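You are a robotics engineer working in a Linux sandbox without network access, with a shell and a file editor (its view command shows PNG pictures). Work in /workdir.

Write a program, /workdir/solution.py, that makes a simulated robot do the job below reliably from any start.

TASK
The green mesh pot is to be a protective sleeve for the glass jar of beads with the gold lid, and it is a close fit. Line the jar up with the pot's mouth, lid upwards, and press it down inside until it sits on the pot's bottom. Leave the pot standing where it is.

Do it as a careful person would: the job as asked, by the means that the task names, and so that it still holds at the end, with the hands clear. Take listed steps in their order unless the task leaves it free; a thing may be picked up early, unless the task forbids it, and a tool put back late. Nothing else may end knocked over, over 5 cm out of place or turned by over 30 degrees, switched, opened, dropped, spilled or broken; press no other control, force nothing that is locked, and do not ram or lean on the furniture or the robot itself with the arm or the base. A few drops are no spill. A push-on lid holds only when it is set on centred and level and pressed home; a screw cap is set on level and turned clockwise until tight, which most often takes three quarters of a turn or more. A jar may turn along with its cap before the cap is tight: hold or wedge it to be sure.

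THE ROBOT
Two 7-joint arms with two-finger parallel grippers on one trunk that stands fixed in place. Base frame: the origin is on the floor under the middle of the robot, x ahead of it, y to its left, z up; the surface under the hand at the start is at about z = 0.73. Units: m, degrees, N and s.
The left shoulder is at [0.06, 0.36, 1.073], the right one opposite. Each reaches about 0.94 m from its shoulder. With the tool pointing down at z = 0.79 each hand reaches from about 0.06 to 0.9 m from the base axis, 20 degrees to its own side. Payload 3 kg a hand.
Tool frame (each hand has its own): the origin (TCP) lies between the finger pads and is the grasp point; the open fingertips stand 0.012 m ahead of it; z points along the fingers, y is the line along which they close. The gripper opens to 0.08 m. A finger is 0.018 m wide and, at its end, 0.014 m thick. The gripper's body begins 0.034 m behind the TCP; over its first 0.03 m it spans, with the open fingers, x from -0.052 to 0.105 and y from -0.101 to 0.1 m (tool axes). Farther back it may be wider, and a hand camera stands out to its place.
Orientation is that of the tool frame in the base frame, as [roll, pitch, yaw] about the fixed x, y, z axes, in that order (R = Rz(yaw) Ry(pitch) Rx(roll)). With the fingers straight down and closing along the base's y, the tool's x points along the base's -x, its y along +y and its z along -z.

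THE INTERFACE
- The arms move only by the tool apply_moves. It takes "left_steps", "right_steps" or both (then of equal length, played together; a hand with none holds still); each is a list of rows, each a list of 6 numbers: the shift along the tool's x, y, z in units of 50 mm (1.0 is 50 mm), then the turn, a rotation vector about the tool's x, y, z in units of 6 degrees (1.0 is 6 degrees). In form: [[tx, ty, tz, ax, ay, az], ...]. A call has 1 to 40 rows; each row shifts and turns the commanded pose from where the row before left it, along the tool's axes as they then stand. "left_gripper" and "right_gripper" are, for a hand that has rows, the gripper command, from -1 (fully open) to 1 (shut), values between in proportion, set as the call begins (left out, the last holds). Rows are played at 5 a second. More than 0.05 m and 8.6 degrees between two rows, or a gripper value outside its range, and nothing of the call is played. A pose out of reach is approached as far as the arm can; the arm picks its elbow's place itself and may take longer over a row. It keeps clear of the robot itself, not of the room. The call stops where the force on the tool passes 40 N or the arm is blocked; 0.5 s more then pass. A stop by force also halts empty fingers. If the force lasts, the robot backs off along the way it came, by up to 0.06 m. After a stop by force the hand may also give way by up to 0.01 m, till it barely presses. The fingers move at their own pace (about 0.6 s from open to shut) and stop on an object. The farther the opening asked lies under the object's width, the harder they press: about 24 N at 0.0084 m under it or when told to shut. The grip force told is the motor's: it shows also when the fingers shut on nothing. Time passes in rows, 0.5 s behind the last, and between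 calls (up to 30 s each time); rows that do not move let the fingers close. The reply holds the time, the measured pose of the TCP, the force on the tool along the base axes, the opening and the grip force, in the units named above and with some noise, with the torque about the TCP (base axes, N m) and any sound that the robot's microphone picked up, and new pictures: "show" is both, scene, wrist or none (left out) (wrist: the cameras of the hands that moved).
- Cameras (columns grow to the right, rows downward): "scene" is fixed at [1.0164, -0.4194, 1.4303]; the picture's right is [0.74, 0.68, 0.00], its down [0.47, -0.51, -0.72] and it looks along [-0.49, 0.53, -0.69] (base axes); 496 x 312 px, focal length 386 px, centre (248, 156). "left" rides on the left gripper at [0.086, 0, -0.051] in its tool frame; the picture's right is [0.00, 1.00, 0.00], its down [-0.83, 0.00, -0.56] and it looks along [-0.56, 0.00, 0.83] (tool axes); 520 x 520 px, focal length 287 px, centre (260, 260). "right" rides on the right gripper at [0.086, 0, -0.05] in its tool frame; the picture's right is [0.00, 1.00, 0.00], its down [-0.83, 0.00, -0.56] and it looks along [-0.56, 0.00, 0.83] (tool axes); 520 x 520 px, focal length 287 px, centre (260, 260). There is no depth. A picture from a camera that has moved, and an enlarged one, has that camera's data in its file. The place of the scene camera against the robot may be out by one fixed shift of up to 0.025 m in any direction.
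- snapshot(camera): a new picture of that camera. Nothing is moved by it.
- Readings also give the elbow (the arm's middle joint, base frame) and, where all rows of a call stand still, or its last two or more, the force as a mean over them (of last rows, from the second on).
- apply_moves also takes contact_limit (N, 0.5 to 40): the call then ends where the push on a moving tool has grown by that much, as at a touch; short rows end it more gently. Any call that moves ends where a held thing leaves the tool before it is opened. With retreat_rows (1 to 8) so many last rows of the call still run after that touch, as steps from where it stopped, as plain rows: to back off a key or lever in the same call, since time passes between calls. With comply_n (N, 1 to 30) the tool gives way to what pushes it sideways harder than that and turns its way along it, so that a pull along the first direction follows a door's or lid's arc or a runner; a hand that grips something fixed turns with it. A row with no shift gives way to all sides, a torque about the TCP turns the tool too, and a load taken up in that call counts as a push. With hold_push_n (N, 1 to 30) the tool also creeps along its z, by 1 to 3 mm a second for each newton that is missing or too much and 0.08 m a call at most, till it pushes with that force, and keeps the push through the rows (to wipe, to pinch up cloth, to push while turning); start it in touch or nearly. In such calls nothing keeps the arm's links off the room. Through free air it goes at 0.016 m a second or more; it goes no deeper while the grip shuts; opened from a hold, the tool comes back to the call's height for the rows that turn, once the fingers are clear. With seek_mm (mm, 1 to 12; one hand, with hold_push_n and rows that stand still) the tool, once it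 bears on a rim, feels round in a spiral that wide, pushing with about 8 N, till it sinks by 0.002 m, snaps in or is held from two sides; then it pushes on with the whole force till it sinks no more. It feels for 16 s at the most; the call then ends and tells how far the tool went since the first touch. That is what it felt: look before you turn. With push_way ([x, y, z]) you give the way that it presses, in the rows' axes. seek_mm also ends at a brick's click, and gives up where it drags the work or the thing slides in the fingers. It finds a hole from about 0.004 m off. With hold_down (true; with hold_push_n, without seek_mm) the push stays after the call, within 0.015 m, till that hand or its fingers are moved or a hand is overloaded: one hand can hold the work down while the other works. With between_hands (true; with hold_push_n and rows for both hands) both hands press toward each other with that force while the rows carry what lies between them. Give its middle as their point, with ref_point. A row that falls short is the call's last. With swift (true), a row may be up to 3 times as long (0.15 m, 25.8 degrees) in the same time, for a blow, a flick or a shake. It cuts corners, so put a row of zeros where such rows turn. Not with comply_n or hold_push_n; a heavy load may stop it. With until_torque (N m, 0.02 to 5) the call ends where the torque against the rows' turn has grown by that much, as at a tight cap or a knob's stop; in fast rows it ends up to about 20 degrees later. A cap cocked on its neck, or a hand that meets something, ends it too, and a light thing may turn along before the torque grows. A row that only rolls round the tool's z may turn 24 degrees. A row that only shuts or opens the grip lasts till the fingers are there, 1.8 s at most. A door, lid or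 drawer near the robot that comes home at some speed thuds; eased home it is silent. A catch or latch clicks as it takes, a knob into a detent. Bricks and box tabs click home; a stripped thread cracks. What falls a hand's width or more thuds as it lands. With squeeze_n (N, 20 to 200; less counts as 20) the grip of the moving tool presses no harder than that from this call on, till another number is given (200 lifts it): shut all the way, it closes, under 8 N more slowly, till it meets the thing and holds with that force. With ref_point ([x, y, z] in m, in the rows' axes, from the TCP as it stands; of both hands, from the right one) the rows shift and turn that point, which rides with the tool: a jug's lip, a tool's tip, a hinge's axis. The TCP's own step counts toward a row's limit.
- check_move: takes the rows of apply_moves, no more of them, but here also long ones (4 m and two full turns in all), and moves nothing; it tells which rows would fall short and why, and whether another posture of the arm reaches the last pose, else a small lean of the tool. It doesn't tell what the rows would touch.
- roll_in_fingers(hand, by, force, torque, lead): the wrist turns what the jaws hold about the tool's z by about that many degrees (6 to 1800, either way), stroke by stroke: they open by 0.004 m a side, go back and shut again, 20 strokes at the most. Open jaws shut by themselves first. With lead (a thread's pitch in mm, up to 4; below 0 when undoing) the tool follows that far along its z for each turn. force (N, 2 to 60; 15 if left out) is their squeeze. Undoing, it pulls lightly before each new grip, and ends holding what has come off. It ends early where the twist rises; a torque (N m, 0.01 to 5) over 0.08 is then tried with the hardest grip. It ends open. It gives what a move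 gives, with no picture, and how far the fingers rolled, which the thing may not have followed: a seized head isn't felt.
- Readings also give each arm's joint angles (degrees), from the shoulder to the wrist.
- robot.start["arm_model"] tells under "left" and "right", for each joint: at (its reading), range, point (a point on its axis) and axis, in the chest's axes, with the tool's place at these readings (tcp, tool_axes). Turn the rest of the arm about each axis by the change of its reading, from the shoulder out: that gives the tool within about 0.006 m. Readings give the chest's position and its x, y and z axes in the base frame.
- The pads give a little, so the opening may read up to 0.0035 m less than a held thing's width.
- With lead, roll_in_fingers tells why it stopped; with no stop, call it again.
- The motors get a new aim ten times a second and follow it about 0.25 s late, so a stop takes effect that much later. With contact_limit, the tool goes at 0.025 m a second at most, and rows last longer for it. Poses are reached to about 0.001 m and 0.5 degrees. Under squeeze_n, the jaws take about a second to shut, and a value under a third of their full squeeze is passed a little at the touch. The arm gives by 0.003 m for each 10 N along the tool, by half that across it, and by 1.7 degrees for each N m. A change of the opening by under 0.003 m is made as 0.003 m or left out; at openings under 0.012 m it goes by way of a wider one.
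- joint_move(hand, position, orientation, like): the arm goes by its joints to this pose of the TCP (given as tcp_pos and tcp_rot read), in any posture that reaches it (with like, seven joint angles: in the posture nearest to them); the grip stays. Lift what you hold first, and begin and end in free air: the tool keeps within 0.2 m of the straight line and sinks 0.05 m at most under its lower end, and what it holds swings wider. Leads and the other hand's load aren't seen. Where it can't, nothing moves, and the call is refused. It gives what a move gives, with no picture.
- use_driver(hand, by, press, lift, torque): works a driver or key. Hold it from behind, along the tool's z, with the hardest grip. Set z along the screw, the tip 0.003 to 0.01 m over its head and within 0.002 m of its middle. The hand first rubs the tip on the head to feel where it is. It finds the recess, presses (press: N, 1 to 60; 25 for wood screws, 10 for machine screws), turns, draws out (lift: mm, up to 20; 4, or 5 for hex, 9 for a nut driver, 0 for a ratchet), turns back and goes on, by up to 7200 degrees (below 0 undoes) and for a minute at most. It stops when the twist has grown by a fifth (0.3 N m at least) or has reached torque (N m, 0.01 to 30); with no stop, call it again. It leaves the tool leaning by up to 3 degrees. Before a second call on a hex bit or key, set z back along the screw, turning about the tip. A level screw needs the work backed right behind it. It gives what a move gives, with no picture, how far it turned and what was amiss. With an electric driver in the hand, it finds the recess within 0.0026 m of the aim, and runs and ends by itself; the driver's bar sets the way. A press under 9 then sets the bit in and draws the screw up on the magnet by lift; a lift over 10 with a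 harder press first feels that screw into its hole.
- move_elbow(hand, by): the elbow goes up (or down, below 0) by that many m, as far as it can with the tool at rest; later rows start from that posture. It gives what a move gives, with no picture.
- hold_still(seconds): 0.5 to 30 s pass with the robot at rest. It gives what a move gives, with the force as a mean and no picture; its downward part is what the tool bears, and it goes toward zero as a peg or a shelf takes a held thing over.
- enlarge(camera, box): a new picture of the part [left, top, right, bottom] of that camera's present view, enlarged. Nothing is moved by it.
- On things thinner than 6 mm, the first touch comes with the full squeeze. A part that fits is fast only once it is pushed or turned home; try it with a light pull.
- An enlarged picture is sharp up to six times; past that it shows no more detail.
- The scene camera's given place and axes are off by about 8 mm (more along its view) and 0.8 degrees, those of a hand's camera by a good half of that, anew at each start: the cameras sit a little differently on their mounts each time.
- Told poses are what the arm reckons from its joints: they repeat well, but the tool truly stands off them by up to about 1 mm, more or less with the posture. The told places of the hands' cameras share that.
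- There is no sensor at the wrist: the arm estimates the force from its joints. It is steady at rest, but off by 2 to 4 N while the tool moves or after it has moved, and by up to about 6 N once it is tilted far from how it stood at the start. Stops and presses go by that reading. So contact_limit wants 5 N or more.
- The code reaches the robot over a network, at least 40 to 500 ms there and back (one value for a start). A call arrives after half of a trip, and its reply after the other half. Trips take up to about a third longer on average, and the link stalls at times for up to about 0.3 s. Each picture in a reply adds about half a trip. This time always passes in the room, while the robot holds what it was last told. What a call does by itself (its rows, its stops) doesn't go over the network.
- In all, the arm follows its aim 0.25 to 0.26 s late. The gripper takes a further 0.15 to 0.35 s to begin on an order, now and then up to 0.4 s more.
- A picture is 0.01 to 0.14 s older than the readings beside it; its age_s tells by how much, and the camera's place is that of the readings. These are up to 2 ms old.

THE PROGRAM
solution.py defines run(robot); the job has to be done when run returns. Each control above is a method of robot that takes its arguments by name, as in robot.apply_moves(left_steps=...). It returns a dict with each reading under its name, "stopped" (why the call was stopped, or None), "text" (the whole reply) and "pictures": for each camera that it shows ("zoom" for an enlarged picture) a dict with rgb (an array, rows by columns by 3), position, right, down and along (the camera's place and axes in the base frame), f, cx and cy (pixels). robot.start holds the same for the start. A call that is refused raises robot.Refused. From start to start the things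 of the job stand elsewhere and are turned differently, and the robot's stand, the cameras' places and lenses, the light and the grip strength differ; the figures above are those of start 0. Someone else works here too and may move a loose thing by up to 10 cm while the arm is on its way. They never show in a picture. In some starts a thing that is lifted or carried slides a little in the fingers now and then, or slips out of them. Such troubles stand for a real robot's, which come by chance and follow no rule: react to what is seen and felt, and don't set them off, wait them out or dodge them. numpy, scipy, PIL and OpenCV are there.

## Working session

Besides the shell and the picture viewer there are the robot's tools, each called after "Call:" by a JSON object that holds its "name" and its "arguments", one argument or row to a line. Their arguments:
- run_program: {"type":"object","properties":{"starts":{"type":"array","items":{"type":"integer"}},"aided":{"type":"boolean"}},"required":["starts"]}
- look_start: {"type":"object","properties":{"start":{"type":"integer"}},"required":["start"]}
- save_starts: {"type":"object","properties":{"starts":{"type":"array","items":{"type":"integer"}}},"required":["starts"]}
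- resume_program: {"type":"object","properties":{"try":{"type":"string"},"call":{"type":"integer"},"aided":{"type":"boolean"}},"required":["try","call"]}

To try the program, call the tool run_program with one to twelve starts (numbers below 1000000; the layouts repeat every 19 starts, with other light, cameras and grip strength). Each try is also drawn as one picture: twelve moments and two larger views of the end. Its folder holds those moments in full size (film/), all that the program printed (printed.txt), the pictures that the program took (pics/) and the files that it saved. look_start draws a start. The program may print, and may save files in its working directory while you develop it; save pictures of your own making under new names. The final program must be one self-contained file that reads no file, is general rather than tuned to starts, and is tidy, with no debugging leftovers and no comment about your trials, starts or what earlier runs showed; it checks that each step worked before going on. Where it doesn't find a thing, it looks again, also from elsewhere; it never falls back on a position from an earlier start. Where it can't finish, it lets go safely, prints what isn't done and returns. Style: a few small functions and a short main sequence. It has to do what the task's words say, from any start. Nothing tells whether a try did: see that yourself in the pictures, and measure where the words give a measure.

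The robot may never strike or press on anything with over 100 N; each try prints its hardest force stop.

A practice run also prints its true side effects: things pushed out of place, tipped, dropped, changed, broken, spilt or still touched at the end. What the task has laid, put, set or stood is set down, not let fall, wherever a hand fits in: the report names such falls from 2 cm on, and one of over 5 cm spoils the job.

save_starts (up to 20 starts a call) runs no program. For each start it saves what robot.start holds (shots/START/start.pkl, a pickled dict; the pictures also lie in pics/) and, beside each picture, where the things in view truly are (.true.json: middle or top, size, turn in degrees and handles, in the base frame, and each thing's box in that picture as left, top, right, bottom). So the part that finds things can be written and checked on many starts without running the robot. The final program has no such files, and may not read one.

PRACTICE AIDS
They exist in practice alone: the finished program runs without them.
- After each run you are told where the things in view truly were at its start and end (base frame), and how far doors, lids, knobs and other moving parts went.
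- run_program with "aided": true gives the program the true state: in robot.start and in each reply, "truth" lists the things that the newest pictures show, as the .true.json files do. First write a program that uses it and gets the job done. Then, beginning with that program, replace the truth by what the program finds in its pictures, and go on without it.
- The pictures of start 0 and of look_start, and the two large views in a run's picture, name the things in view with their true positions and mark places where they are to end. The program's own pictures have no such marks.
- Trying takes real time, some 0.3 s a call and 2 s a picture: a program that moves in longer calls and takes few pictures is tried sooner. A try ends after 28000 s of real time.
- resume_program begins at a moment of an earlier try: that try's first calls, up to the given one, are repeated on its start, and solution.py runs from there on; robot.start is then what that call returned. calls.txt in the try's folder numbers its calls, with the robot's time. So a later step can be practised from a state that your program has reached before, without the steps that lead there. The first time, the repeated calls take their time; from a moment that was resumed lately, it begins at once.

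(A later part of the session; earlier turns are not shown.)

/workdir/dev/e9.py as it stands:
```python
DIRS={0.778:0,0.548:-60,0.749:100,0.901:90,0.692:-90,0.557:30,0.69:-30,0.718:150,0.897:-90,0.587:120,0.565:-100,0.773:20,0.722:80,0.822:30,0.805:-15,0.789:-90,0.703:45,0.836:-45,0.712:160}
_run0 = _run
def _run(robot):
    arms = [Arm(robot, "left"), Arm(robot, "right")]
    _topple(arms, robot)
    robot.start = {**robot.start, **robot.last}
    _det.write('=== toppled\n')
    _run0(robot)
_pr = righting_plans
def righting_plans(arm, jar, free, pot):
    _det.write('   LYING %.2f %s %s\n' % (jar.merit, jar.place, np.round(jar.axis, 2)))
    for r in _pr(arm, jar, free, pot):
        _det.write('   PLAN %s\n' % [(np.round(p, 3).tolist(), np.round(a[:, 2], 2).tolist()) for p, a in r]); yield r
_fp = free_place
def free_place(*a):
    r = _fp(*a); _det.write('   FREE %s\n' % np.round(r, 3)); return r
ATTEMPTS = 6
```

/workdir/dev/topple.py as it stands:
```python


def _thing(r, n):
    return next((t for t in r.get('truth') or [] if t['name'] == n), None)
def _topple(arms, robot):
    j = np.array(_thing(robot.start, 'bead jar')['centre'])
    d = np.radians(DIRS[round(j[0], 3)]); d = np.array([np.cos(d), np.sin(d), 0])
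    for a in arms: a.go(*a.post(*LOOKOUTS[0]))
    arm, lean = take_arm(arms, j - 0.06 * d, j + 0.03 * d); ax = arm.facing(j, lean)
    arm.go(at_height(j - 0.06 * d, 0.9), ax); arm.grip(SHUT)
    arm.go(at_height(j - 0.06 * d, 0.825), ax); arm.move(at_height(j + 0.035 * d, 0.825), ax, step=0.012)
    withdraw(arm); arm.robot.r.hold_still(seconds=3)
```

```bash
cd /workdir; cat runs/*/detail.txt | grep CHECK | cut -c1-210 | sed 's/[0-9.]\+/N/g' | sort | uniq -c | sort -rn | head -20; grep -c CHECK runs/02[0-3]*/detail.txt
```

```text
    130    CHECK every row is in reach
     19    CHECK left hand would fall short: row N, N, N, N, N (row N: the arm is stretched; short by N m and N degrees; no clear posture reaches the last pose from here)
     16    CHECK left hand would fall short: row N, N, N (row N: the arm is stretched; short by N m and N degrees; no clear posture reaches the last pose from here)
     16    CHECK left hand would fall short: row N, N (row N: the arm is stretched; short by N m and N degrees; no clear posture reaches the last pose from here)
     13    CHECK left hand would fall short: row N, N, N, N, N, N, N, N (row N: the arm is stretched; short by N m and N degrees; no clear posture reaches the last pose from here)
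     13    CHECK left hand would fall short: row N, N, N, N (row N: the arm is stretched; short by N m and N degrees; no clear posture reaches the last pose from here)
      7    CHECK left hand would fall short: row N, N, N, N, N, N, N, N, N (row N: the arm is stretched; short by N m and N degrees; no clear posture reaches the last pose from here)
      7    CHECK left hand would fall short: row N, N, N, N, N, N, N (row N: the arm is stretched; short by N m and N degrees; no clear posture reaches the last pose from here)
      6    CHECK left hand would fall short: row N, N, N, N, N, N, N, N, N, N, N (row N: the arm is stretched; short by N m and N degrees; no clear posture reaches the last pose from here)
      3    CHECK right hand would fall short: row N, N, N, N, N, N, N, N, N (row N: the arm is stretched; short by N m and N degrees; no clear posture reaches the last pose from here)
      3    CHECK left hand would fall short: row N, N, N, N, N, N (row N: the arm is stretched; short by N m and N degrees; no clear posture reaches the last pose from here)
      2    CHECK right hand would fall short: row N, N, N, N, N, N, N, N (row N: the arm is stretched; short by N m and N degrees; no clear posture reaches the last pose from here)
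      2    CHECK right hand would fall short: row N, N, N, N, N, N, N (row N: the arm is stretched; short by N m and N degrees; no clear posture reaches the last pose from here)
      2    CHECK right hand would fall short: row N, N, N, N, N, N (row N: the arm is stretched; short by N m and N degrees; no clear posture reaches the last pose from here)
      2    CHECK right hand would fall short: row N, N, N, N, N (row N: the arm is stretched; short by N m and N degrees; no clear posture reaches the last pose from here)
      2    CHECK right hand would fall short: row N, N, N, N (row N: the arm is stretched; short by N m and N degrees; no clear posture reaches the last pose from here; it does with the tool turned by [N
      2    CHECK right hand would fall short: row N, N, N, N (row N: the arm is stretched; short by N m and N degrees; no clear posture reaches the last pose from here)
      2    CHECK right hand would fall short: row N, N, N (row N: the arm is stretched; short by N m and N degrees; no clear posture reaches the last pose from here)
      2    CHECK right hand would fall short: row N, N (row N: the arm is stretched; short by N m and N degrees; no clear posture reaches the last pose from here; it does with the tool turned by [N, -N, 
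      2    CHECK right hand would fall short: row N, N (row N: the arm is stretched; short by N m and N degrees; no clear posture reaches the last pose from here)
runs/020_start57/detail.txt:3
runs/020_start59/detail.txt:4
runs/020_start61/detail.txt:2
runs/020_start63/detail.txt:20
runs/021_start58/detail.txt:2
runs/021_start61/detail.txt:16
runs/021_start62/detail.txt:0
runs/021_start63/detail.txt:13
runs/021_start65/detail.txt:60
runs/021_start70/detail.txt:15
runs/022_start62/detail.txt:3
runs/022_start64/detail.txt:3
runs/022_start65/detail.txt:22
runs/022_start66/detail.txt:2
runs/022_start67/detail.txt:8
runs/022_start68/detail.txt:21
runs/022_start69/detail.txt:10
runs/022_start71/detail.txt:11
runs/023_start66/detail.txt:2
runs/023_start67/detail.txt:2
runs/023_start68/detail.txt:22
runs/023_start72/detail.txt:7
runs/023_start73/detail.txt:7
runs/023_start74/detail.txt:17
runs/023_start75/detail.txt:2
```

```bash
cd /workdir; grep -n "would fall short" solution.py dev/*.py | cut -c1-200; sed -n '/=== toppled/,$p' runs/023_start68/detail.txt | grep -E "CHECK|PLAN|Setback" | cut -c1-110 | head -40
```

```text
solution.py:320:        return f"{self.hand} hand would fall short" not in self.robot.check_move(**{self.hand + "_steps": rows.tolist()})
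dev/main.py:322:        return f"{self.hand} hand would fall short" not in reply["text"]
dev/main_v3.py:320:        return f"{self.hand} hand would fall short" not in self.robot.check_move(**{self.hand + "_steps": rows.tolist()})
   CHECK right hand would fall short: row 6, 7, 8, 9, 10, 11, 12, 13, 14 (row 6: the arm is stretched; short b
   CHECK right hand would fall short: row 6, 7, 8, 9, 10, 11, 12, 13, 14 (row 6: the arm is stretched; short b
   CHECK right hand would fall short: row 10, 11, 12, 13 (row 10: the arm is stretched; short by 0.006 m and 5
   CHECK right hand would fall short: row 4, 5 (row 4: the arm is stretched; short by 0.011 m and 2.0 degrees;
   CHECK right hand would fall short: row 6, 7, 8, 9, 10, 11, 12, 13 (row 6: the arm is stretched; short by 0.
   CHECK every row is in reach
   CHECK right hand would fall short: row 9, 10, 11, 12, 13 (row 9: the arm is stretched; short by 0.004 m and
   CHECK right hand would fall short: row 13, 14, 15, 16 (row 13: the arm is stretched; short by 0.006 m and 7
   CHECK right hand would fall short: row 9, 10 (row 9: the arm is stretched; short by 0.022 m and 14.0 degree
   CHECK every row is in reach
   PLAN [([0.809, -0.067, 0.765], [0.33, 0.09, -0.94]), ([0.705, -0.054, 0.765], [0.31, 0.15, -0.94])]
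Setback: stopped in row 9 (right hand): the held thing left the tool; the commanded pose is now the measured o
   CHECK right hand would fall short: row 8, 9, 10, 11, 12, 13, 14 (row 8: the arm is stretched; short by 0.01
   CHECK right hand would fall short: row 9, 10, 11, 12, 13, 14 (row 9: the arm is stretched; short by 0.015 m
   CHECK every row is in reach
   CHECK every row is in reach
   CHECK every row is in reach
   PLAN [([0.796, -0.062, 0.765], [-0.0, 0.0, -1.0]), ([0.738, -0.032, 0.765], [0.0, -0.0, -1.0])]
Setback: stopped in row 5 (right hand): the held thing left the tool; the commanded pose is now the measured o
Setback: the jar is not to be seen.
   CHECK right hand would fall short: row 8, 9, 10, 11, 12, 13, 14 (row 8: the arm is stretched; short by 0.01
   CHECK right hand would fall short: row 9, 10, 11, 12, 13, 14 (row 9: the arm is stretched; short by 0.015 m
   CHECK every row is in reach
   CHECK every row is in reach
   CHECK every row is in reach
   PLAN [([0.798, -0.064, 0.765], [-0.0, 0.0, -1.0]), ([0.606, 0.158, 0.765], [0.0, -0.0, -1.0])]
Setback: the jar had fallen over.
   CHECK every row is in reach
   CHECK every row is in reach
   PLAN [([0.578, 0.121, 0.765], [0.36, 0.35, -0.87]), ([0.736, 0.08, 0.826], [0.59, -0.25, -0.77])]
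Setback: the jar had fallen over.
Setback: the left hand does not reach that far.
```

```bash
cd /workdir; sed -i 's/^ATTEMPTS = 6/ATTEMPTS = 10/' dev/e9.py; cat dev/main.py dev/harness.py dev/topple.py dev/e9.py > solution.py; python -c "import ast;ast.parse(open('solution.py').read())"
```

```text
(no output)
```

Call:
{"name": "run_program", "arguments": {
  "starts": [66,68,60,70],
  "aided": true
}}

```text
start 66: the program ran to its end; ended at 212 s after 90 calls; force stops 0; side effects: none; picture: runs/024_start66/film.png
truly, at the start (base frame, m): bead jar middle [0.587, -0.054, 0.776], turned 163.0 degrees; hook pot middle [0.704, -0.039, 0.779], turned 14.0 degrees; lid middle [0.587, -0.054, 0.819], turned 163.0 degrees; gold strap end middle [0.57, -0.338, 0.732]; woven pouch middle [0.665, -0.326, 0.748]; gold strap middle [0.684, -0.352, 0.76]; gold ribbon middle [0.727, -0.208, 0.731]; woven pouch middle [0.593, -0.447, 0.747]; crochet hook middle [0.76, -0.167, 0.732], turned -90.0 degrees; ribbon spool middle [0.806, -0.193, 0.765], turned 32.0 degrees; leather tag middle [0.805, 0.244, 0.731], turned -82.0 degrees; pressing board middle [0.625, 0.49, 0.741], turned -90.0 degrees; leather tag middle [0.857, 0.24, 0.731], turned -91.0 degrees; rainbow yarn hank middle [0.857, -0.284, 0.737], turned -90.0 degrees; weaving comb middle [0.876, -0.198, 0.732], turned -90.0 degrees
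truly, at the end (base frame, m): bead jar middle [0.702, -0.039, 0.78], turned 135.0 degrees; hook pot middle [0.704, -0.039, 0.779], turned 14.0 degrees; woven pouch middle [0.593, -0.447, 0.747]; gold strap middle [0.684, -0.352, 0.76]; pressing board middle [0.625, 0.49, 0.741], turned -90.0 degrees; gold strap end middle [0.57, -0.338, 0.732]; woven pouch middle [0.665, -0.326, 0.748]; dotted lining middle [0.565, -0.578, 0.733], its own corners [[0.467, -0.512, 0.733], [0.568, -0.69, 0.734], [0.653, -0.621, 0.736], [0.573, -0.489, 0.746]], 100% lying open
truly, parts that move: eyelet press lever turns from 0 (shut) to 40 (open) degrees: -0 at the start, -0 to -0 on the way, -0 at the end; eyelet press ram slides from 0 (shut) to 22 (open) mm: -0 at the start, -0 to -0 on the way, -0 at the end
Setback: stopped in row 8 (right hand): the held thing left the tool; the commanded pose is now the measured one.
Setback: the jar is not to be seen.
Done: the jar sits on the pot's bottom, lid upwards.

start 68: the program ran to its end; ended at 548 s after 244 calls; force stops 0; side effects: none; picture: runs/024_start68/film.png
truly, at the start (base frame, m): bead jar middle [0.773, -0.073, 0.776], turned -42.0 degrees; hook pot middle [0.527, -0.028, 0.779], turned -23.0 degrees; gold strap end middle [0.57, -0.338, 0.732]; lid middle [0.773, -0.073, 0.819], turned -42.0 degrees; woven pouch middle [0.665, -0.326, 0.748]; gold strap middle [0.684, -0.352, 0.76]; woven pouch middle [0.593, -0.447, 0.747]; gold ribbon middle [0.727, -0.208, 0.731]; leather tag middle [0.805, 0.244, 0.731], turned -82.0 degrees
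truly, at the end (base frame, m): bead jar middle [0.527, -0.027, 0.78], turned -118.0 degrees; hook pot middle [0.527, -0.028, 0.779], turned -23.0 degrees; woven pouch middle [0.593, -0.447, 0.747]; gold strap middle [0.684, -0.352, 0.76]; pressing board middle [0.625, 0.49, 0.741], turned -90.0 degrees; gold strap end middle [0.57, -0.338, 0.732]; woven pouch middle [0.665, -0.326, 0.748]; dotted lining middle [0.565, -0.578, 0.733], its own corners [[0.467, -0.512, 0.733], [0.568, -0.69, 0.734], [0.653, -0.621, 0.736], [0.573, -0.489, 0.746]], 100% lying open
truly, parts that move: eyelet press lever turns from 0 (shut) to 40 (open) degrees: -0 at the start, -0 to -0 on the way, -0 at the end; eyelet press ram slides from 0 (shut) to 22 (open) mm: -0 at the start, -0 to -0 on the way, -0 at the end
Setback: the jar had fallen over.
Setback: the jar had fallen over.
Setback: the jar had fallen over.
Setback: stopped in row 5 (left hand): the held thing left the tool; the commanded pose is now the measured one.
Setback: the jar had fallen over.
Setback: the jar had fallen over.
Done: the jar sits on the pot's bottom, lid upwards.

start 60: the program crashed; ended at 23 s after 6 calls; force stops 0; side effects: none; picture: runs/024_start60/film.png
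truly, at the start (base frame, m): bead jar middle [0.901, 0.029, 0.776], turned -17.0 degrees; hook pot middle [0.686, -0.092, 0.779], turned 31.0 degrees; gold strap end middle [0.67, -0.388, 0.732]; pressing board middle [0.725, 0.44, 0.741], turned -90.0 degrees; woven pouch middle [0.765, -0.376, 0.748]; gold strap middle [0.784, -0.402, 0.76]; woven pouch middle [0.693, -0.497, 0.747]; gold ribbon middle [0.827, -0.258, 0.731]; lid middle [0.901, 0.029, 0.819], turned -17.0 degrees
truly, at the end (base frame, m): bead jar middle [0.901, 0.029, 0.776], turned -17.0 degrees; hook pot middle [0.686, -0.092, 0.779], turned 31.0 degrees; lid middle [0.901, 0.029, 0.819], turned -17.0 degrees; small card loom middle [1.054, -0.024, 0.732], turned -90.0 degrees; crochet hook middle [0.86, -0.216, 0.732], turned -90.0 degrees; yarn strand middle [1.056, -0.14, 0.731]; ribbon spool middle [0.906, -0.243, 0.765], turned 32.0 degrees; mustard-yellow yarn hank middle [1.07, -0.151, 0.737], turned -90.0 degrees; rust-red yarn hank middle [1.045, -0.2, 0.739]; leather tag middle [0.905, 0.194, 0.731], turned -82.0 degrees; leather tag middle [0.957, 0.19, 0.731], turned -91.0 degrees; flecked grey yarn hank middle [1.09, -0.17, 0.743], turned -90.0 degrees; weaving comb middle [0.976, -0.248, 0.732], turned -90.0 degrees; leather tag middle [0.999, 0.186, 0.731], turned -100.0 degrees; gold ribbon middle [0.827, -0.258, 0.731]; beige-yarn braiding disc middle [1.117, -0.181, 0.759], turned -90.0 degrees
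Traceback (most recent call last):
  File "solution.py", line 671, in run
    try: _run(p)
         ~~~~^^^
  File "solution.py", line 701, in _run
    _topple(arms, robot)
    ~~~~~~~^^^^^^^^^^^^^
  File "solution.py", line 695, in _topple
    arm.go(at_height(j - 0.06 * d, 0.825), ax); arm.move(at_height(j + 0.035 * d, 0.825), ax, step=0.012)
    ~~~~~~^^^^^^^^^^^^^^^^^^^^^^^^^^^^^^^^^^^^
  File "solution.py", line 676, in _go2
    try: _go(self, position, axes, step, **o)
         ~~~^^^^^^^^^^^^^^^^^^^^^^^^^^^^^^^^^
  File "solution.py", line 343, in go
    raise Setback(stopped or f"the {self.hand} hand does not reach that far")
<run_path>.Setback: the left hand does not reach that far

start 70: the program ran to its end; ended at 366 s after 173 calls; force stops 0; side effects: none; picture: runs/024_start70/film.png
truly, at the start (base frame, m): bead jar middle [0.822, -0.004, 0.776], turned -130.0 degrees; hook pot middle [0.563, -0.183, 0.779], turned -103.0 degrees; woven pouch middle [0.643, -0.447, 0.747]; gold strap end middle [0.62, -0.338, 0.732]; gold strap middle [0.734, -0.352, 0.76]; lid middle [0.822, -0.004, 0.819], turned -130.0 degrees; woven pouch middle [0.715, -0.326, 0.748]; leather tag middle [0.855, 0.244, 0.731], turned -82.0 degrees; dotted lining middle [0.615, -0.578, 0.733], its own corners [[0.517, -0.512, 0.733], [0.618, -0.69, 0.734], [0.703, -0.621, 0.736], [0.623, -0.489, 0.746]], 100% lying open; gold ribbon middle [0.777, -0.208, 0.731]; flowered ribbon end middle [0.801, -0.517, 0.734]; leather tag middle [0.907, 0.24, 0.731], turned -91.0 degrees; pressing board middle [0.675, 0.49, 0.741], turned -90.0 degrees
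truly, at the end (base frame, m): bead jar middle [0.562, -0.183, 0.78], turned 146.0 degrees; hook pot middle [0.563, -0.183, 0.779], turned -103.0 degrees; lid middle [0.562, -0.183, 0.823], turned 146.0 degrees; woven pouch middle [0.643, -0.447, 0.747]; gold strap end middle [0.62, -0.338, 0.732]; pressing board middle [0.675, 0.49, 0.741], turned -90.0 degrees; gold strap middle [0.734, -0.352, 0.76]; woven pouch middle [0.715, -0.326, 0.748]
Setback: the jar had fallen over.
Setback: the jar had fallen over.
Setback: the jar is not to be seen.
Setback: the jar had fallen over.
Done: the jar sits on the pot's bottom, lid upwards.
```

```bash
cd /workdir; for s in 66 68 70; do echo == $s; sed -n '/=== toppled/,$p' runs/024_start$s/detail.txt | grep -E "truth bead|LYING|PLAN|FREE|Setback|stopped|JOINTMOVE|CAL" | uniq | cut -c1-190 | head -48; done
```

```text
== 66
      truth bead jar [0.541, 0.006, 0.762] tilt 90
   FREE [0.604 0.148 0.   ]
      truth bead jar [0.541, 0.006, 0.762] tilt 90
   LYING 0.79 [0.542 0.008 0.762] [-0.5   0.87  0.  ]
   PLAN [([0.521, 0.044, 0.764], [0.32, -0.56, -0.77]), ([0.604, 0.148, 0.826], [0.47, 0.44, -0.77])]
  90.0 r go/_go2/carry n9 [0.5208, 0.0438, 0.9104] [-179.7, -40.0, -60.0] F[0.1, 0.1, 1.4] w0.0 stopped in row 8 (right hand): the held thing left the tool; the commanded pose is now the J[1
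Setback: stopped in row 8 (right hand): the held thing left the tool; the commanded pose is now the measured one.
 104.4 JOINTMOVE right [0.5496, -0.4197, 1.1499] [-179.9, -20.1, 0.0] None J[2, -23, -9, 137, -1, 46, -186]
      truth bead jar [0.56, -0.018, 0.776] tilt 0
Setback: the jar is not to be seen.
      truth bead jar [0.56, -0.018, 0.776] tilt 0
   CAL [-1.7 -2.  -0.1] [ 0.5611 -0.0196  0.826 ]
      truth bead jar [0.56, -0.018, 0.776] tilt 0
      truth bead jar [0.707, -0.039, 0.894] tilt 0
 184.8 r lower_into_pot n39 [0.7024, -0.0398, 0.8398] [180.0, -0.2, 26.2] F[0.0, 0.3, -1.4] w0.0532 stopped in row 38 (right hand): the force on the tool changed by as much as was asked; the
      truth bead jar [0.702, -0.039, 0.78] tilt 0
 202.3 r press_home n20 [0.7046, -0.0395, 0.8423] [180.0, -0.1, 26.1] F[-1.0, 1.1, 1.0] w0.0 stopped in row 16 (right hand): the force on the tool changed by as much as was asked; the J[20, 
      truth bead jar [0.702, -0.039, 0.78] tilt 0
== 68
      truth bead jar [0.845, -0.048, 0.762] tilt 90
   FREE [ 0.74  -0.038  0.   ]
      truth bead jar [0.845, -0.048, 0.762] tilt 90
   LYING 0.64 [ 0.844 -0.048  0.762] [0.96 0.28 0.  ]
   PLAN [([0.805, -0.059, 0.765], [0.33, 0.09, -0.94]), ([0.703, -0.056, 0.765], [0.31, 0.15, -0.94])]
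  95.4 r set_down/right_jar/survey n9 [0.7019, -0.0565, 0.7639] [-180.0, -20.0, 25.5] F[-1.3, -2.8, -0.2] w0.063 stopped in row 9 (right hand): the force on the tool changed by as much as wa
Setback: the jar had fallen over.
      truth bead jar [0.738, -0.034, 0.762] tilt 90
   FREE [ 0.738 -0.032  0.   ]
      truth bead jar [0.738, -0.034, 0.762] tilt 90
   LYING 0.63 [ 0.74  -0.034  0.762] [0.91 0.41 0.  ]
   PLAN [([0.74, -0.034, 0.765], [-0.0, 0.0, -1.0]), ([0.738, -0.032, 0.765], [0.0, -0.0, -1.0])]
 178.5 r set_down/right_jar/survey n9 [0.7401, -0.0311, 0.7703] [-179.9, -0.5, 26.0] F[-1.2, -0.3, -1.3] w0.0614 stopped in row 7 (right hand): the force on the tool changed by as much as wa
Setback: the jar had fallen over.
      truth bead jar [0.735, -0.03, 0.761] tilt 91
   FREE [0.606 0.16  0.   ]
      truth bead jar [0.735, -0.03, 0.761] tilt 91
   LYING 0.68 [ 0.732 -0.032  0.762] [-0.88 -0.47  0.  ]
   PLAN [([0.732, -0.032, 0.765], [0.0, -0.0, -1.0]), ([0.606, 0.16, 0.765], [0.0, -0.0, -1.0])]
 253.9 r set_down/right_jar/survey n9 [0.6059, 0.1599, 0.7694] [179.9, -0.3, 43.7] F[-2.1, -2.4, -2.1] w0.0614 stopped in row 7 (right hand): the force on the tool changed by as much as was 
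Setback: the jar had fallen over.
      truth bead jar [0.607, 0.161, 0.762] tilt 90
   FREE [0.736 0.082 0.   ]
      truth bead jar [0.607, 0.161, 0.762] tilt 90
   LYING 0.75 [0.61  0.152 0.762] [-0.72 -0.69  0.  ]
   PLAN [([0.58, 0.123, 0.765], [0.36, 0.35, -0.87]), ([0.736, 0.082, 0.826], [0.59, -0.24, -0.77])]
 314.7 l go/_go2/carry n9 [0.58, 0.1234, 0.857] [-179.8, -30.1, 43.8] F[-0.9, 0.8, -0.6] w0.0 stopped in row 5 (left hand): the held thing left the tool; the commanded pose is now the  J[97,
Setback: stopped in row 5 (left hand): the held thing left the tool; the commanded pose is now the measured one.
 325.3 JOINTMOVE left [0.5498, 0.42, 1.15] [179.9, -20.0, 0.2] None J[2, -23, -8, 136, -1, 46, -186]
      truth bead jar [0.597, 0.157, 0.762] tilt 90
   FREE [0.736 0.08  0.   ]
      truth bead jar [0.597, 0.157, 0.762] tilt 90
   LYING 0.74 [0.6   0.148 0.762] [-0.72 -0.69  0.  ]
   PLAN [([0.6, 0.148, 0.765], [0.0, -0.0, -1.0]), ([0.736, 0.08, 0.765], [-0.0, -0.0, -1.0])]
 391.7 l set_down/right_jar/survey n9 [0.7369, 0.0803, 0.7646] [179.9, -0.1, -22.5] F[-0.8, 1.9, 1.0] w0.0624 stopped in row 8 (left hand): the force on the tool changed by as much as was as
Setback: the jar had fallen over.
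      truth bead jar [0.741, 0.081, 0.761] tilt 91
   FREE [0.674 0.142 0.   ]
      truth bead jar [0.741, 0.081, 0.761] tilt 91
   LYING 0.75 [0.742 0.076 0.762] [-0.94  0.34  0.  ]
   PLAN [([0.703, 0.09, 0.764], [0.6, -0.22, -0.77]), ([0.674, 0.142, 0.826], [0.61, -0.22, -0.77])]
 463.7 l set_down/right_jar/survey n34 [0.6734, 0.1421, 0.8204] [-179.8, 40.2, 160.4] F[-1.3, 2.2, 1.9] w0.0531 stopped in row 34 (left hand): the force on the tool changed by as much as was
Setback: the jar had fallen over.
 477.1 JOINTMOVE left [0.5502, 0.4204, 1.1497] [-179.9, -20.3, -0.1] None J[1, -23, -8, 137, -1, 46, -186]
      truth bead jar [0.661, 0.144, 0.776] tilt 0
   CAL [-1.9 -4.9 -4.7] [0.6608 0.1441 0.826 ]
      truth bead jar [0.661, 0.144, 0.776] tilt 0
      truth bead jar [0.532, -0.034, 0.892] tilt 1
== 70
      truth bead jar [0.881, 0.045, 0.762] tilt 90
   FREE [0.744 0.046 0.   ]
      truth bead jar [0.881, 0.045, 0.762] tilt 90
   LYING 0.68 [0.886 0.042 0.762] [0.85 0.53 0.  ]
   PLAN [([0.851, 0.021, 0.765], [0.46, -0.09, -0.88]), ([0.707, 0.063, 0.765], [0.31, -0.14, -0.94])]
  98.6 l set_down/right_jar/survey n9 [0.7058, 0.0626, 0.7653] [179.6, -20.5, -24.6] F[1.8, -0.7, -1.0] w0.0643 stopped in row 8 (left hand): the force on the tool changed by as much as was 
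Setback: the jar had fallen over.
      truth bead jar [0.747, 0.057, 0.762] tilt 90
   FREE [0.752 0.064 0.   ]
      truth bead jar [0.747, 0.057, 0.762] tilt 90
   LYING 0.73 [0.754 0.052 0.762] [ 0.96 -0.28  0.  ]
   PLAN [([0.754, 0.052, 0.765], [0.0, 0.0, -1.0]), ([0.752, 0.064, 0.765], [-0.0, -0.0, -1.0])]
 180.7 l set_down/right_jar/survey n9 [0.7519, 0.064, 0.7656] [179.9, 0.3, -23.1] F[-0.2, -0.1, -2.1] w0.0618 stopped in row 8 (left hand): the force on the tool changed by as much as was as
Setback: the jar had fallen over.
      truth bead jar [0.76, 0.059, 0.762] tilt 90
Setback: the jar is not to be seen.
      truth bead jar [0.76, 0.059, 0.762] tilt 90
   FREE [0.724 0.06  0.   ]
      truth bead jar [0.76, 0.059, 0.762] tilt 90
   LYING 0.75 [0.762 0.054 0.762] [-0.94  0.34  0.  ]
   PLAN [([0.723, 0.068, 0.764], [0.6, -0.22, -0.77]), ([0.724, 0.06, 0.826], [0.59, -0.26, -0.77])]
 280.5 l set_down/right_jar/survey n34 [0.725, 0.0587, 0.8179] [-179.9, 40.2, 155.7] F[2.4, -0.9, -0.1] w0.0538 stopped in row 34 (left hand): the force on the tool changed by as much as was
Setback: the jar had fallen over.
 293.9 JOINTMOVE left [0.5503, 0.4199, 1.1501] [-179.8, -20.0, -0.1] None J[2, -22, -8, 136, -2, 46, -186]
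      truth bead jar [0.715, 0.064, 0.776] tilt 0
   CAL [-6.6 -2.   1.2] [0.7152 0.0652 0.826 ]
      truth bead jar [0.715, 0.064, 0.776] tilt 0
      truth bead jar [0.573, -0.184, 0.893] tilt 1
      truth bead jar [0.562, -0.182, 0.893] tilt 1
 340.6 l lower_into_pot n39 [0.5635, -0.1822, 0.84] [-180.0, 0.0, -46.6] F[1.0, -0.7, -1.7] w0.0538 stopped in row 38 (left hand): the force on the tool changed by as much as was asked; the 
      truth bead jar [0.562, -0.182, 0.78] tilt 0
 356.6 l press_home n21 [0.564, -0.182, 0.8425] [179.9, 0.0, -47.1] F[1.6, -0.7, 0.5] w0.0 stopped in row 17 (left hand): the force on the tool changed by as much as was asked; the  J[38, 51
      truth bead jar [0.562, -0.183, 0.78] tilt 0
```

```bash
cd /workdir; cp dev/main.py solution.py; awk 'length>120' solution.py; python -m pyflakes solution.py 2>&1 | head; grep -n -i "truth\|open(" solution.py; md5sum solution.py
```

```text
python3.13: No module named pyflakes
becf3b0ad9f56121d3094c65bf165885  solution.py
```

Call:
{"name": "run_program", "arguments": {
  "starts": [304,305,306,307,308,309,310,311,312,313]
}}

```text
start 304: the program ran to its end; ended at 121 s after 65 calls; force stops 0; side effects: none; picture: runs/025_start304/film.png
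truly, at the start (base frame, m): bead jar middle [0.778, 0.176, 0.776], turned 168.0 degrees; hook pot middle [0.768, -0.121, 0.779], turned -142.0 degrees; lid middle [0.778, 0.176, 0.819], turned 168.0 degrees; pressing board middle [0.675, 0.44, 0.741], turned -90.0 degrees; gold strap end middle [0.62, -0.388, 0.732]; woven pouch middle [0.715, -0.376, 0.748]; gold ribbon middle [0.777, -0.258, 0.731]; gold strap middle [0.734, -0.402, 0.76]; crochet hook middle [0.81, -0.217, 0.732], turned -90.0 degrees
truly, at the end (base frame, m): bead jar middle [0.766, -0.122, 0.78], turned 139.0 degrees; hook pot middle [0.768, -0.121, 0.779], turned -142.0 degrees; woven pouch middle [0.643, -0.497, 0.747]; gold strap end middle [0.62, -0.388, 0.732]; pressing board middle [0.675, 0.44, 0.741], turned -90.0 degrees; gold strap middle [0.734, -0.402, 0.76]; woven pouch middle [0.715, -0.376, 0.748]
truly, parts that move: eyelet press ram slides from 0 (shut) to 22 (open) mm: -0 at the start, -0 to -0 on the way, -0 at the end; eyelet press lever turns from 0 (shut) to 40 (open) degrees: -0 at the start, -0 to -0 on the way, -0 at the end
Done: the jar sits on the pot's bottom, lid upwards.

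start 305: the program ran to its end; ended at 78 s after 42 calls; force stops 0; side effects: none; picture: runs/025_start305/film.png
truly, at the start (base frame, m): bead jar middle [0.548, -0.128, 0.776], turned 82.0 degrees; hook pot middle [0.65, -0.026, 0.779], turned -91.0 degrees; lid middle [0.548, -0.128, 0.819], turned 82.0 degrees; gold strap end middle [0.57, -0.388, 0.732]; woven pouch middle [0.665, -0.376, 0.748]; gold strap middle [0.684, -0.402, 0.76]; leather tag middle [0.805, 0.194, 0.731], turned -82.0 degrees; woven pouch middle [0.593, -0.497, 0.747]; leather tag middle [0.857, 0.19, 0.731], turned -91.0 degrees; gold ribbon middle [0.727, -0.258, 0.731]; leather tag middle [0.899, 0.186, 0.731], turned -100.0 degrees
truly, at the end (base frame, m): bead jar middle [0.648, -0.029, 0.78], turned 86.0 degrees; hook pot middle [0.651, -0.026, 0.779], turned -91.0 degrees; woven pouch middle [0.593, -0.497, 0.747]; gold strap middle [0.684, -0.402, 0.76]; pressing board middle [0.625, 0.44, 0.741], turned -90.0 degrees; gold strap end middle [0.57, -0.388, 0.732]; woven pouch middle [0.665, -0.376, 0.748]
Done: the jar sits on the pot's bottom, lid upwards.

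start 306: the program ran to its end; ended at 79 s after 45 calls; force stops 0; side effects: none; picture: runs/025_start306/film.png
truly, at the start (base frame, m): bead jar middle [0.749, 0.053, 0.776], turned -71.0 degrees; hook pot middle [0.796, -0.071, 0.779], turned 107.0 degrees; lid middle [0.749, 0.053, 0.819], turned -71.0 degrees; gold strap end middle [0.67, -0.388, 0.732]; pressing board middle [0.725, 0.44, 0.741], turned -90.0 degrees; leather tag middle [0.905, 0.194, 0.731], turned -82.0 degrees; woven pouch middle [0.765, -0.376, 0.748]
truly, at the end (base frame, m): bead jar middle [0.796, -0.072, 0.78], turned -81.0 degrees; hook pot middle [0.796, -0.071, 0.779], turned 107.0 degrees; woven pouch middle [0.693, -0.497, 0.747]; gold strap end middle [0.67, -0.388, 0.732]; pressing board middle [0.725, 0.44, 0.741], turned -90.0 degrees
Done: the jar sits on the pot's bottom, lid upwards.

start 307: the program ran to its end; ended at 114 s after 62 calls; force stops 0; side effects: none; picture: runs/025_start307/film.png
truly, at the start (base frame, m): bead jar middle [0.901, 0.029, 0.776], turned -17.0 degrees; hook pot middle [0.686, -0.092, 0.779], turned 31.0 degrees; gold strap end middle [0.67, -0.388, 0.732]; pressing board middle [0.725, 0.44, 0.741], turned -90.0 degrees; woven pouch middle [0.765, -0.376, 0.748]; woven pouch middle [0.693, -0.497, 0.747]; gold strap middle [0.784, -0.402, 0.76]; gold ribbon middle [0.827, -0.258, 0.731]; lid middle [0.901, 0.029, 0.819], turned -17.0 degrees; leather tag middle [0.905, 0.194, 0.731], turned -82.0 degrees
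truly, at the end (base frame, m): bead jar middle [0.685, -0.093, 0.78], turned -33.0 degrees; hook pot middle [0.686, -0.092, 0.779], turned 31.0 degrees; woven pouch middle [0.693, -0.497, 0.747]; gold strap end middle [0.67, -0.388, 0.732]; pressing board middle [0.725, 0.44, 0.741], turned -90.0 degrees
Done: the jar sits on the pot's bottom, lid upwards.

start 308: the program ran to its end; ended at 87 s after 42 calls; force stops 0; side effects: none; picture: runs/025_start308/film.png
truly, at the start (base frame, m): bead jar middle [0.692, 0.177, 0.776], turned -104.0 degrees; hook pot middle [0.598, -0.082, 0.779], turned -15.0 degrees; lid middle [0.692, 0.177, 0.819], turned -104.0 degrees; gold strap end middle [0.62, -0.388, 0.732]; woven pouch middle [0.715, -0.376, 0.748]; gold ribbon middle [0.777, -0.258, 0.731]; gold strap middle [0.734, -0.402, 0.76]; pressing board middle [0.675, 0.44, 0.741], turned -90.0 degrees; crochet hook middle [0.81, -0.217, 0.732], turned -90.0 degrees; ribbon spool middle [0.856, -0.243, 0.765], turned 32.0 degrees
truly, at the end (base frame, m): bead jar middle [0.597, -0.08, 0.78], turned -127.0 degrees; hook pot middle [0.598, -0.082, 0.779], turned -15.0 degrees; woven pouch middle [0.643, -0.497, 0.747]; gold strap end middle [0.62, -0.388, 0.732]; pressing board middle [0.675, 0.44, 0.741], turned -90.0 degrees; gold strap middle [0.734, -0.402, 0.76]; woven pouch middle [0.715, -0.376, 0.748]
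truly, parts that move: eyelet press ram slides from 0 (shut) to 22 (open) mm: -0 at the start, -0 to -0 on the way, -0 at the end
Done: the jar sits on the pot's bottom, lid upwards.

start 309: the program ran to its end; ended at 80 s after 42 calls; force stops 0; side effects: none; picture: runs/025_start309/film.png
truly, at the start (base frame, m): bead jar middle [0.557, 0.069, 0.776], turned 31.0 degrees; hook pot middle [0.764, -0.055, 0.779], turned 138.0 degrees; lid middle [0.557, 0.069, 0.819], turned 31.0 degrees; gold strap end middle [0.57, -0.338, 0.732]; woven pouch middle [0.665, -0.326, 0.748]; gold strap middle [0.684, -0.352, 0.76]; leather tag middle [0.805, 0.244, 0.731], turned -82.0 degrees; woven pouch middle [0.593, -0.447, 0.747]; gold ribbon middle [0.727, -0.208, 0.731]; pressing board middle [0.625, 0.49, 0.741], turned -90.0 degrees; leather tag middle [0.857, 0.24, 0.731], turned -91.0 degrees; crochet hook middle [0.76, -0.167, 0.732], turned -90.0 degrees; ribbon spool middle [0.806, -0.193, 0.765], turned 32.0 degrees; leather tag middle [0.899, 0.236, 0.731], turned -100.0 degrees; rainbow yarn hank middle [0.857, -0.284, 0.737], turned -90.0 degrees; dotted lining middle [0.565, -0.578, 0.733], its own corners [[0.467, -0.512, 0.733], [0.568, -0.69, 0.734], [0.653, -0.621, 0.736], [0.573, -0.489, 0.746]], 100% lying open
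truly, at the end (base frame, m): bead jar middle [0.762, -0.054, 0.78], turned 13.0 degrees; hook pot middle [0.764, -0.055, 0.779], turned 138.0 degrees; woven pouch middle [0.593, -0.447, 0.747]; gold strap middle [0.684, -0.352, 0.76]; pressing board middle [0.625, 0.49, 0.741], turned -90.0 degrees; gold strap end middle [0.57, -0.338, 0.732]; woven pouch middle [0.665, -0.326, 0.748]; dotted lining middle [0.565, -0.578, 0.733], its own corners [[0.467, -0.512, 0.733], [0.568, -0.69, 0.734], [0.653, -0.621, 0.736], [0.573, -0.489, 0.746]], 100% lying open
Done: the jar sits on the pot's bottom, lid upwards.

start 310: the program ran to its end; ended at 79 s after 45 calls; force stops 0; side effects: none; picture: runs/025_start310/film.png
truly, at the start (base frame, m): bead jar middle [0.69, 0.04, 0.776], turned 27.0 degrees; hook pot middle [0.637, -0.064, 0.779], turned 84.0 degrees; pressing board middle [0.625, 0.44, 0.741], turned -90.0 degrees; lid middle [0.69, 0.04, 0.819], turned 27.0 degrees; leather tag middle [0.805, 0.194, 0.731], turned -82.0 degrees; gold strap end middle [0.57, -0.388, 0.732]; woven pouch middle [0.665, -0.376, 0.748]; leather tag middle [0.857, 0.19, 0.731], turned -91.0 degrees; gold strap middle [0.684, -0.402, 0.76]; gold ribbon middle [0.727, -0.258, 0.731]; woven pouch middle [0.593, -0.497, 0.747]; leather tag middle [0.899, 0.186, 0.731], turned -100.0 degrees; crochet hook middle [0.76, -0.217, 0.732], turned -90.0 degrees; ribbon spool middle [0.806, -0.243, 0.765], turned 32.0 degrees; kitchen scale middle [0.895, 0.49, 0.739], turned 90.0 degrees
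truly, at the end (base frame, m): bead jar middle [0.638, -0.061, 0.78], turned 18.0 degrees; hook pot middle [0.637, -0.064, 0.779], turned 84.0 degrees; woven pouch middle [0.593, -0.497, 0.747]; gold strap middle [0.684, -0.402, 0.76]; pressing board middle [0.625, 0.44, 0.741], turned -90.0 degrees; gold strap end middle [0.57, -0.388, 0.732]; woven pouch middle [0.665, -0.376, 0.748]
Done: the jar sits on the pot's bottom, lid upwards.

start 311: the program ran to its end; ended at 80 s after 45 calls; force stops 0; side effects: none; picture: runs/025_start311/film.png
truly, at the start (base frame, m): bead jar middle [0.718, 0.098, 0.776], turned -140.0 degrees; hook pot middle [0.598, -0.057, 0.779], turned 71.0 degrees; gold strap end middle [0.62, -0.338, 0.732]; lid middle [0.718, 0.098, 0.819], turned -140.0 degrees; woven pouch middle [0.715, -0.326, 0.748]; gold strap middle [0.734, -0.352, 0.76]; woven pouch middle [0.643, -0.447, 0.747]; gold ribbon middle [0.777, -0.208, 0.731]; pressing board middle [0.675, 0.49, 0.741], turned -90.0 degrees; crochet hook middle [0.81, -0.167, 0.732], turned -90.0 degrees; ribbon spool middle [0.856, -0.193, 0.765], turned 32.0 degrees
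truly, at the end (base frame, m): bead jar middle [0.598, -0.058, 0.78], turned -156.0 degrees; hook pot middle [0.598, -0.057, 0.779], turned 71.0 degrees; woven pouch middle [0.643, -0.447, 0.747]; pressing board middle [0.675, 0.49, 0.741], turned -90.0 degrees; gold strap end middle [0.62, -0.338, 0.732]; gold strap middle [0.734, -0.352, 0.76]; woven pouch middle [0.715, -0.326, 0.748]
Done: the jar sits on the pot's bottom, lid upwards.

start 312: the program ran to its end; ended at 130 s after 65 calls; force stops 0; side effects: none; picture: runs/025_start312/film.png
truly, at the start (base frame, m): bead jar middle [0.897, 0.155, 0.776], turned -112.0 degrees; hook pot middle [0.646, 0.095, 0.779], turned 18.0 degrees; gold strap end middle [0.67, -0.338, 0.732]; woven pouch middle [0.765, -0.326, 0.748]; gold strap middle [0.784, -0.352, 0.76]; gold ribbon middle [0.827, -0.208, 0.731]; woven pouch middle [0.693, -0.447, 0.747]
truly, at the end (base frame, m): bead jar middle [0.645, 0.093, 0.78], turned -121.0 degrees; hook pot middle [0.646, 0.095, 0.779], turned 18.0 degrees; woven pouch middle [0.693, -0.447, 0.747]; gold strap end middle [0.67, -0.338, 0.732]; pressing board middle [0.725, 0.49, 0.741], turned -90.0 degrees
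truly, parts that move: eyelet press ram slides from 0 (shut) to 22 (open) mm: -0 at the start, -0 to -0 on the way, -0 at the end
Done: the jar sits on the pot's bottom, lid upwards.

start 313: the program ran to its end; ended at 77 s after 45 calls; force stops 0; side effects: none; picture: runs/025_start313/film.png
truly, at the start (base frame, m): bead jar middle [0.587, -0.054, 0.776], turned 163.0 degrees; hook pot middle [0.704, -0.039, 0.779], turned 14.0 degrees; lid middle [0.587, -0.054, 0.819], turned 163.0 degrees; woven pouch middle [0.665, -0.326, 0.748]; gold strap middle [0.684, -0.352, 0.76]; gold strap end middle [0.57, -0.338, 0.732]; gold ribbon middle [0.727, -0.208, 0.731]; leather tag middle [0.805, 0.244, 0.731], turned -82.0 degrees; woven pouch middle [0.593, -0.447, 0.747]; ribbon spool middle [0.806, -0.193, 0.765], turned 32.0 degrees; pressing board middle [0.625, 0.49, 0.741], turned -90.0 degrees; crochet hook middle [0.76, -0.166, 0.732], turned -90.0 degrees; leather tag middle [0.857, 0.24, 0.731], turned -91.0 degrees; rainbow yarn hank middle [0.857, -0.283, 0.737], turned -90.0 degrees; leather tag middle [0.899, 0.236, 0.731], turned -100.0 degrees; weaving comb middle [0.876, -0.198, 0.732], turned -90.0 degrees
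truly, at the end (base frame, m): bead jar middle [0.703, -0.039, 0.78], turned 160.0 degrees; hook pot middle [0.704, -0.039, 0.779], turned 13.0 degrees; woven pouch middle [0.593, -0.447, 0.747]; gold strap middle [0.684, -0.352, 0.76]; pressing board middle [0.625, 0.49, 0.741], turned -90.0 degrees; gold strap end middle [0.57, -0.338, 0.732]; woven pouch middle [0.665, -0.326, 0.748]; dotted lining middle [0.565, -0.578, 0.733], its own corners [[0.467, -0.512, 0.733], [0.568, -0.69, 0.734], [0.653, -0.621, 0.736], [0.573, -0.489, 0.746]], 100% lying open
Done: the jar sits on the pot's bottom, lid upwards.
```

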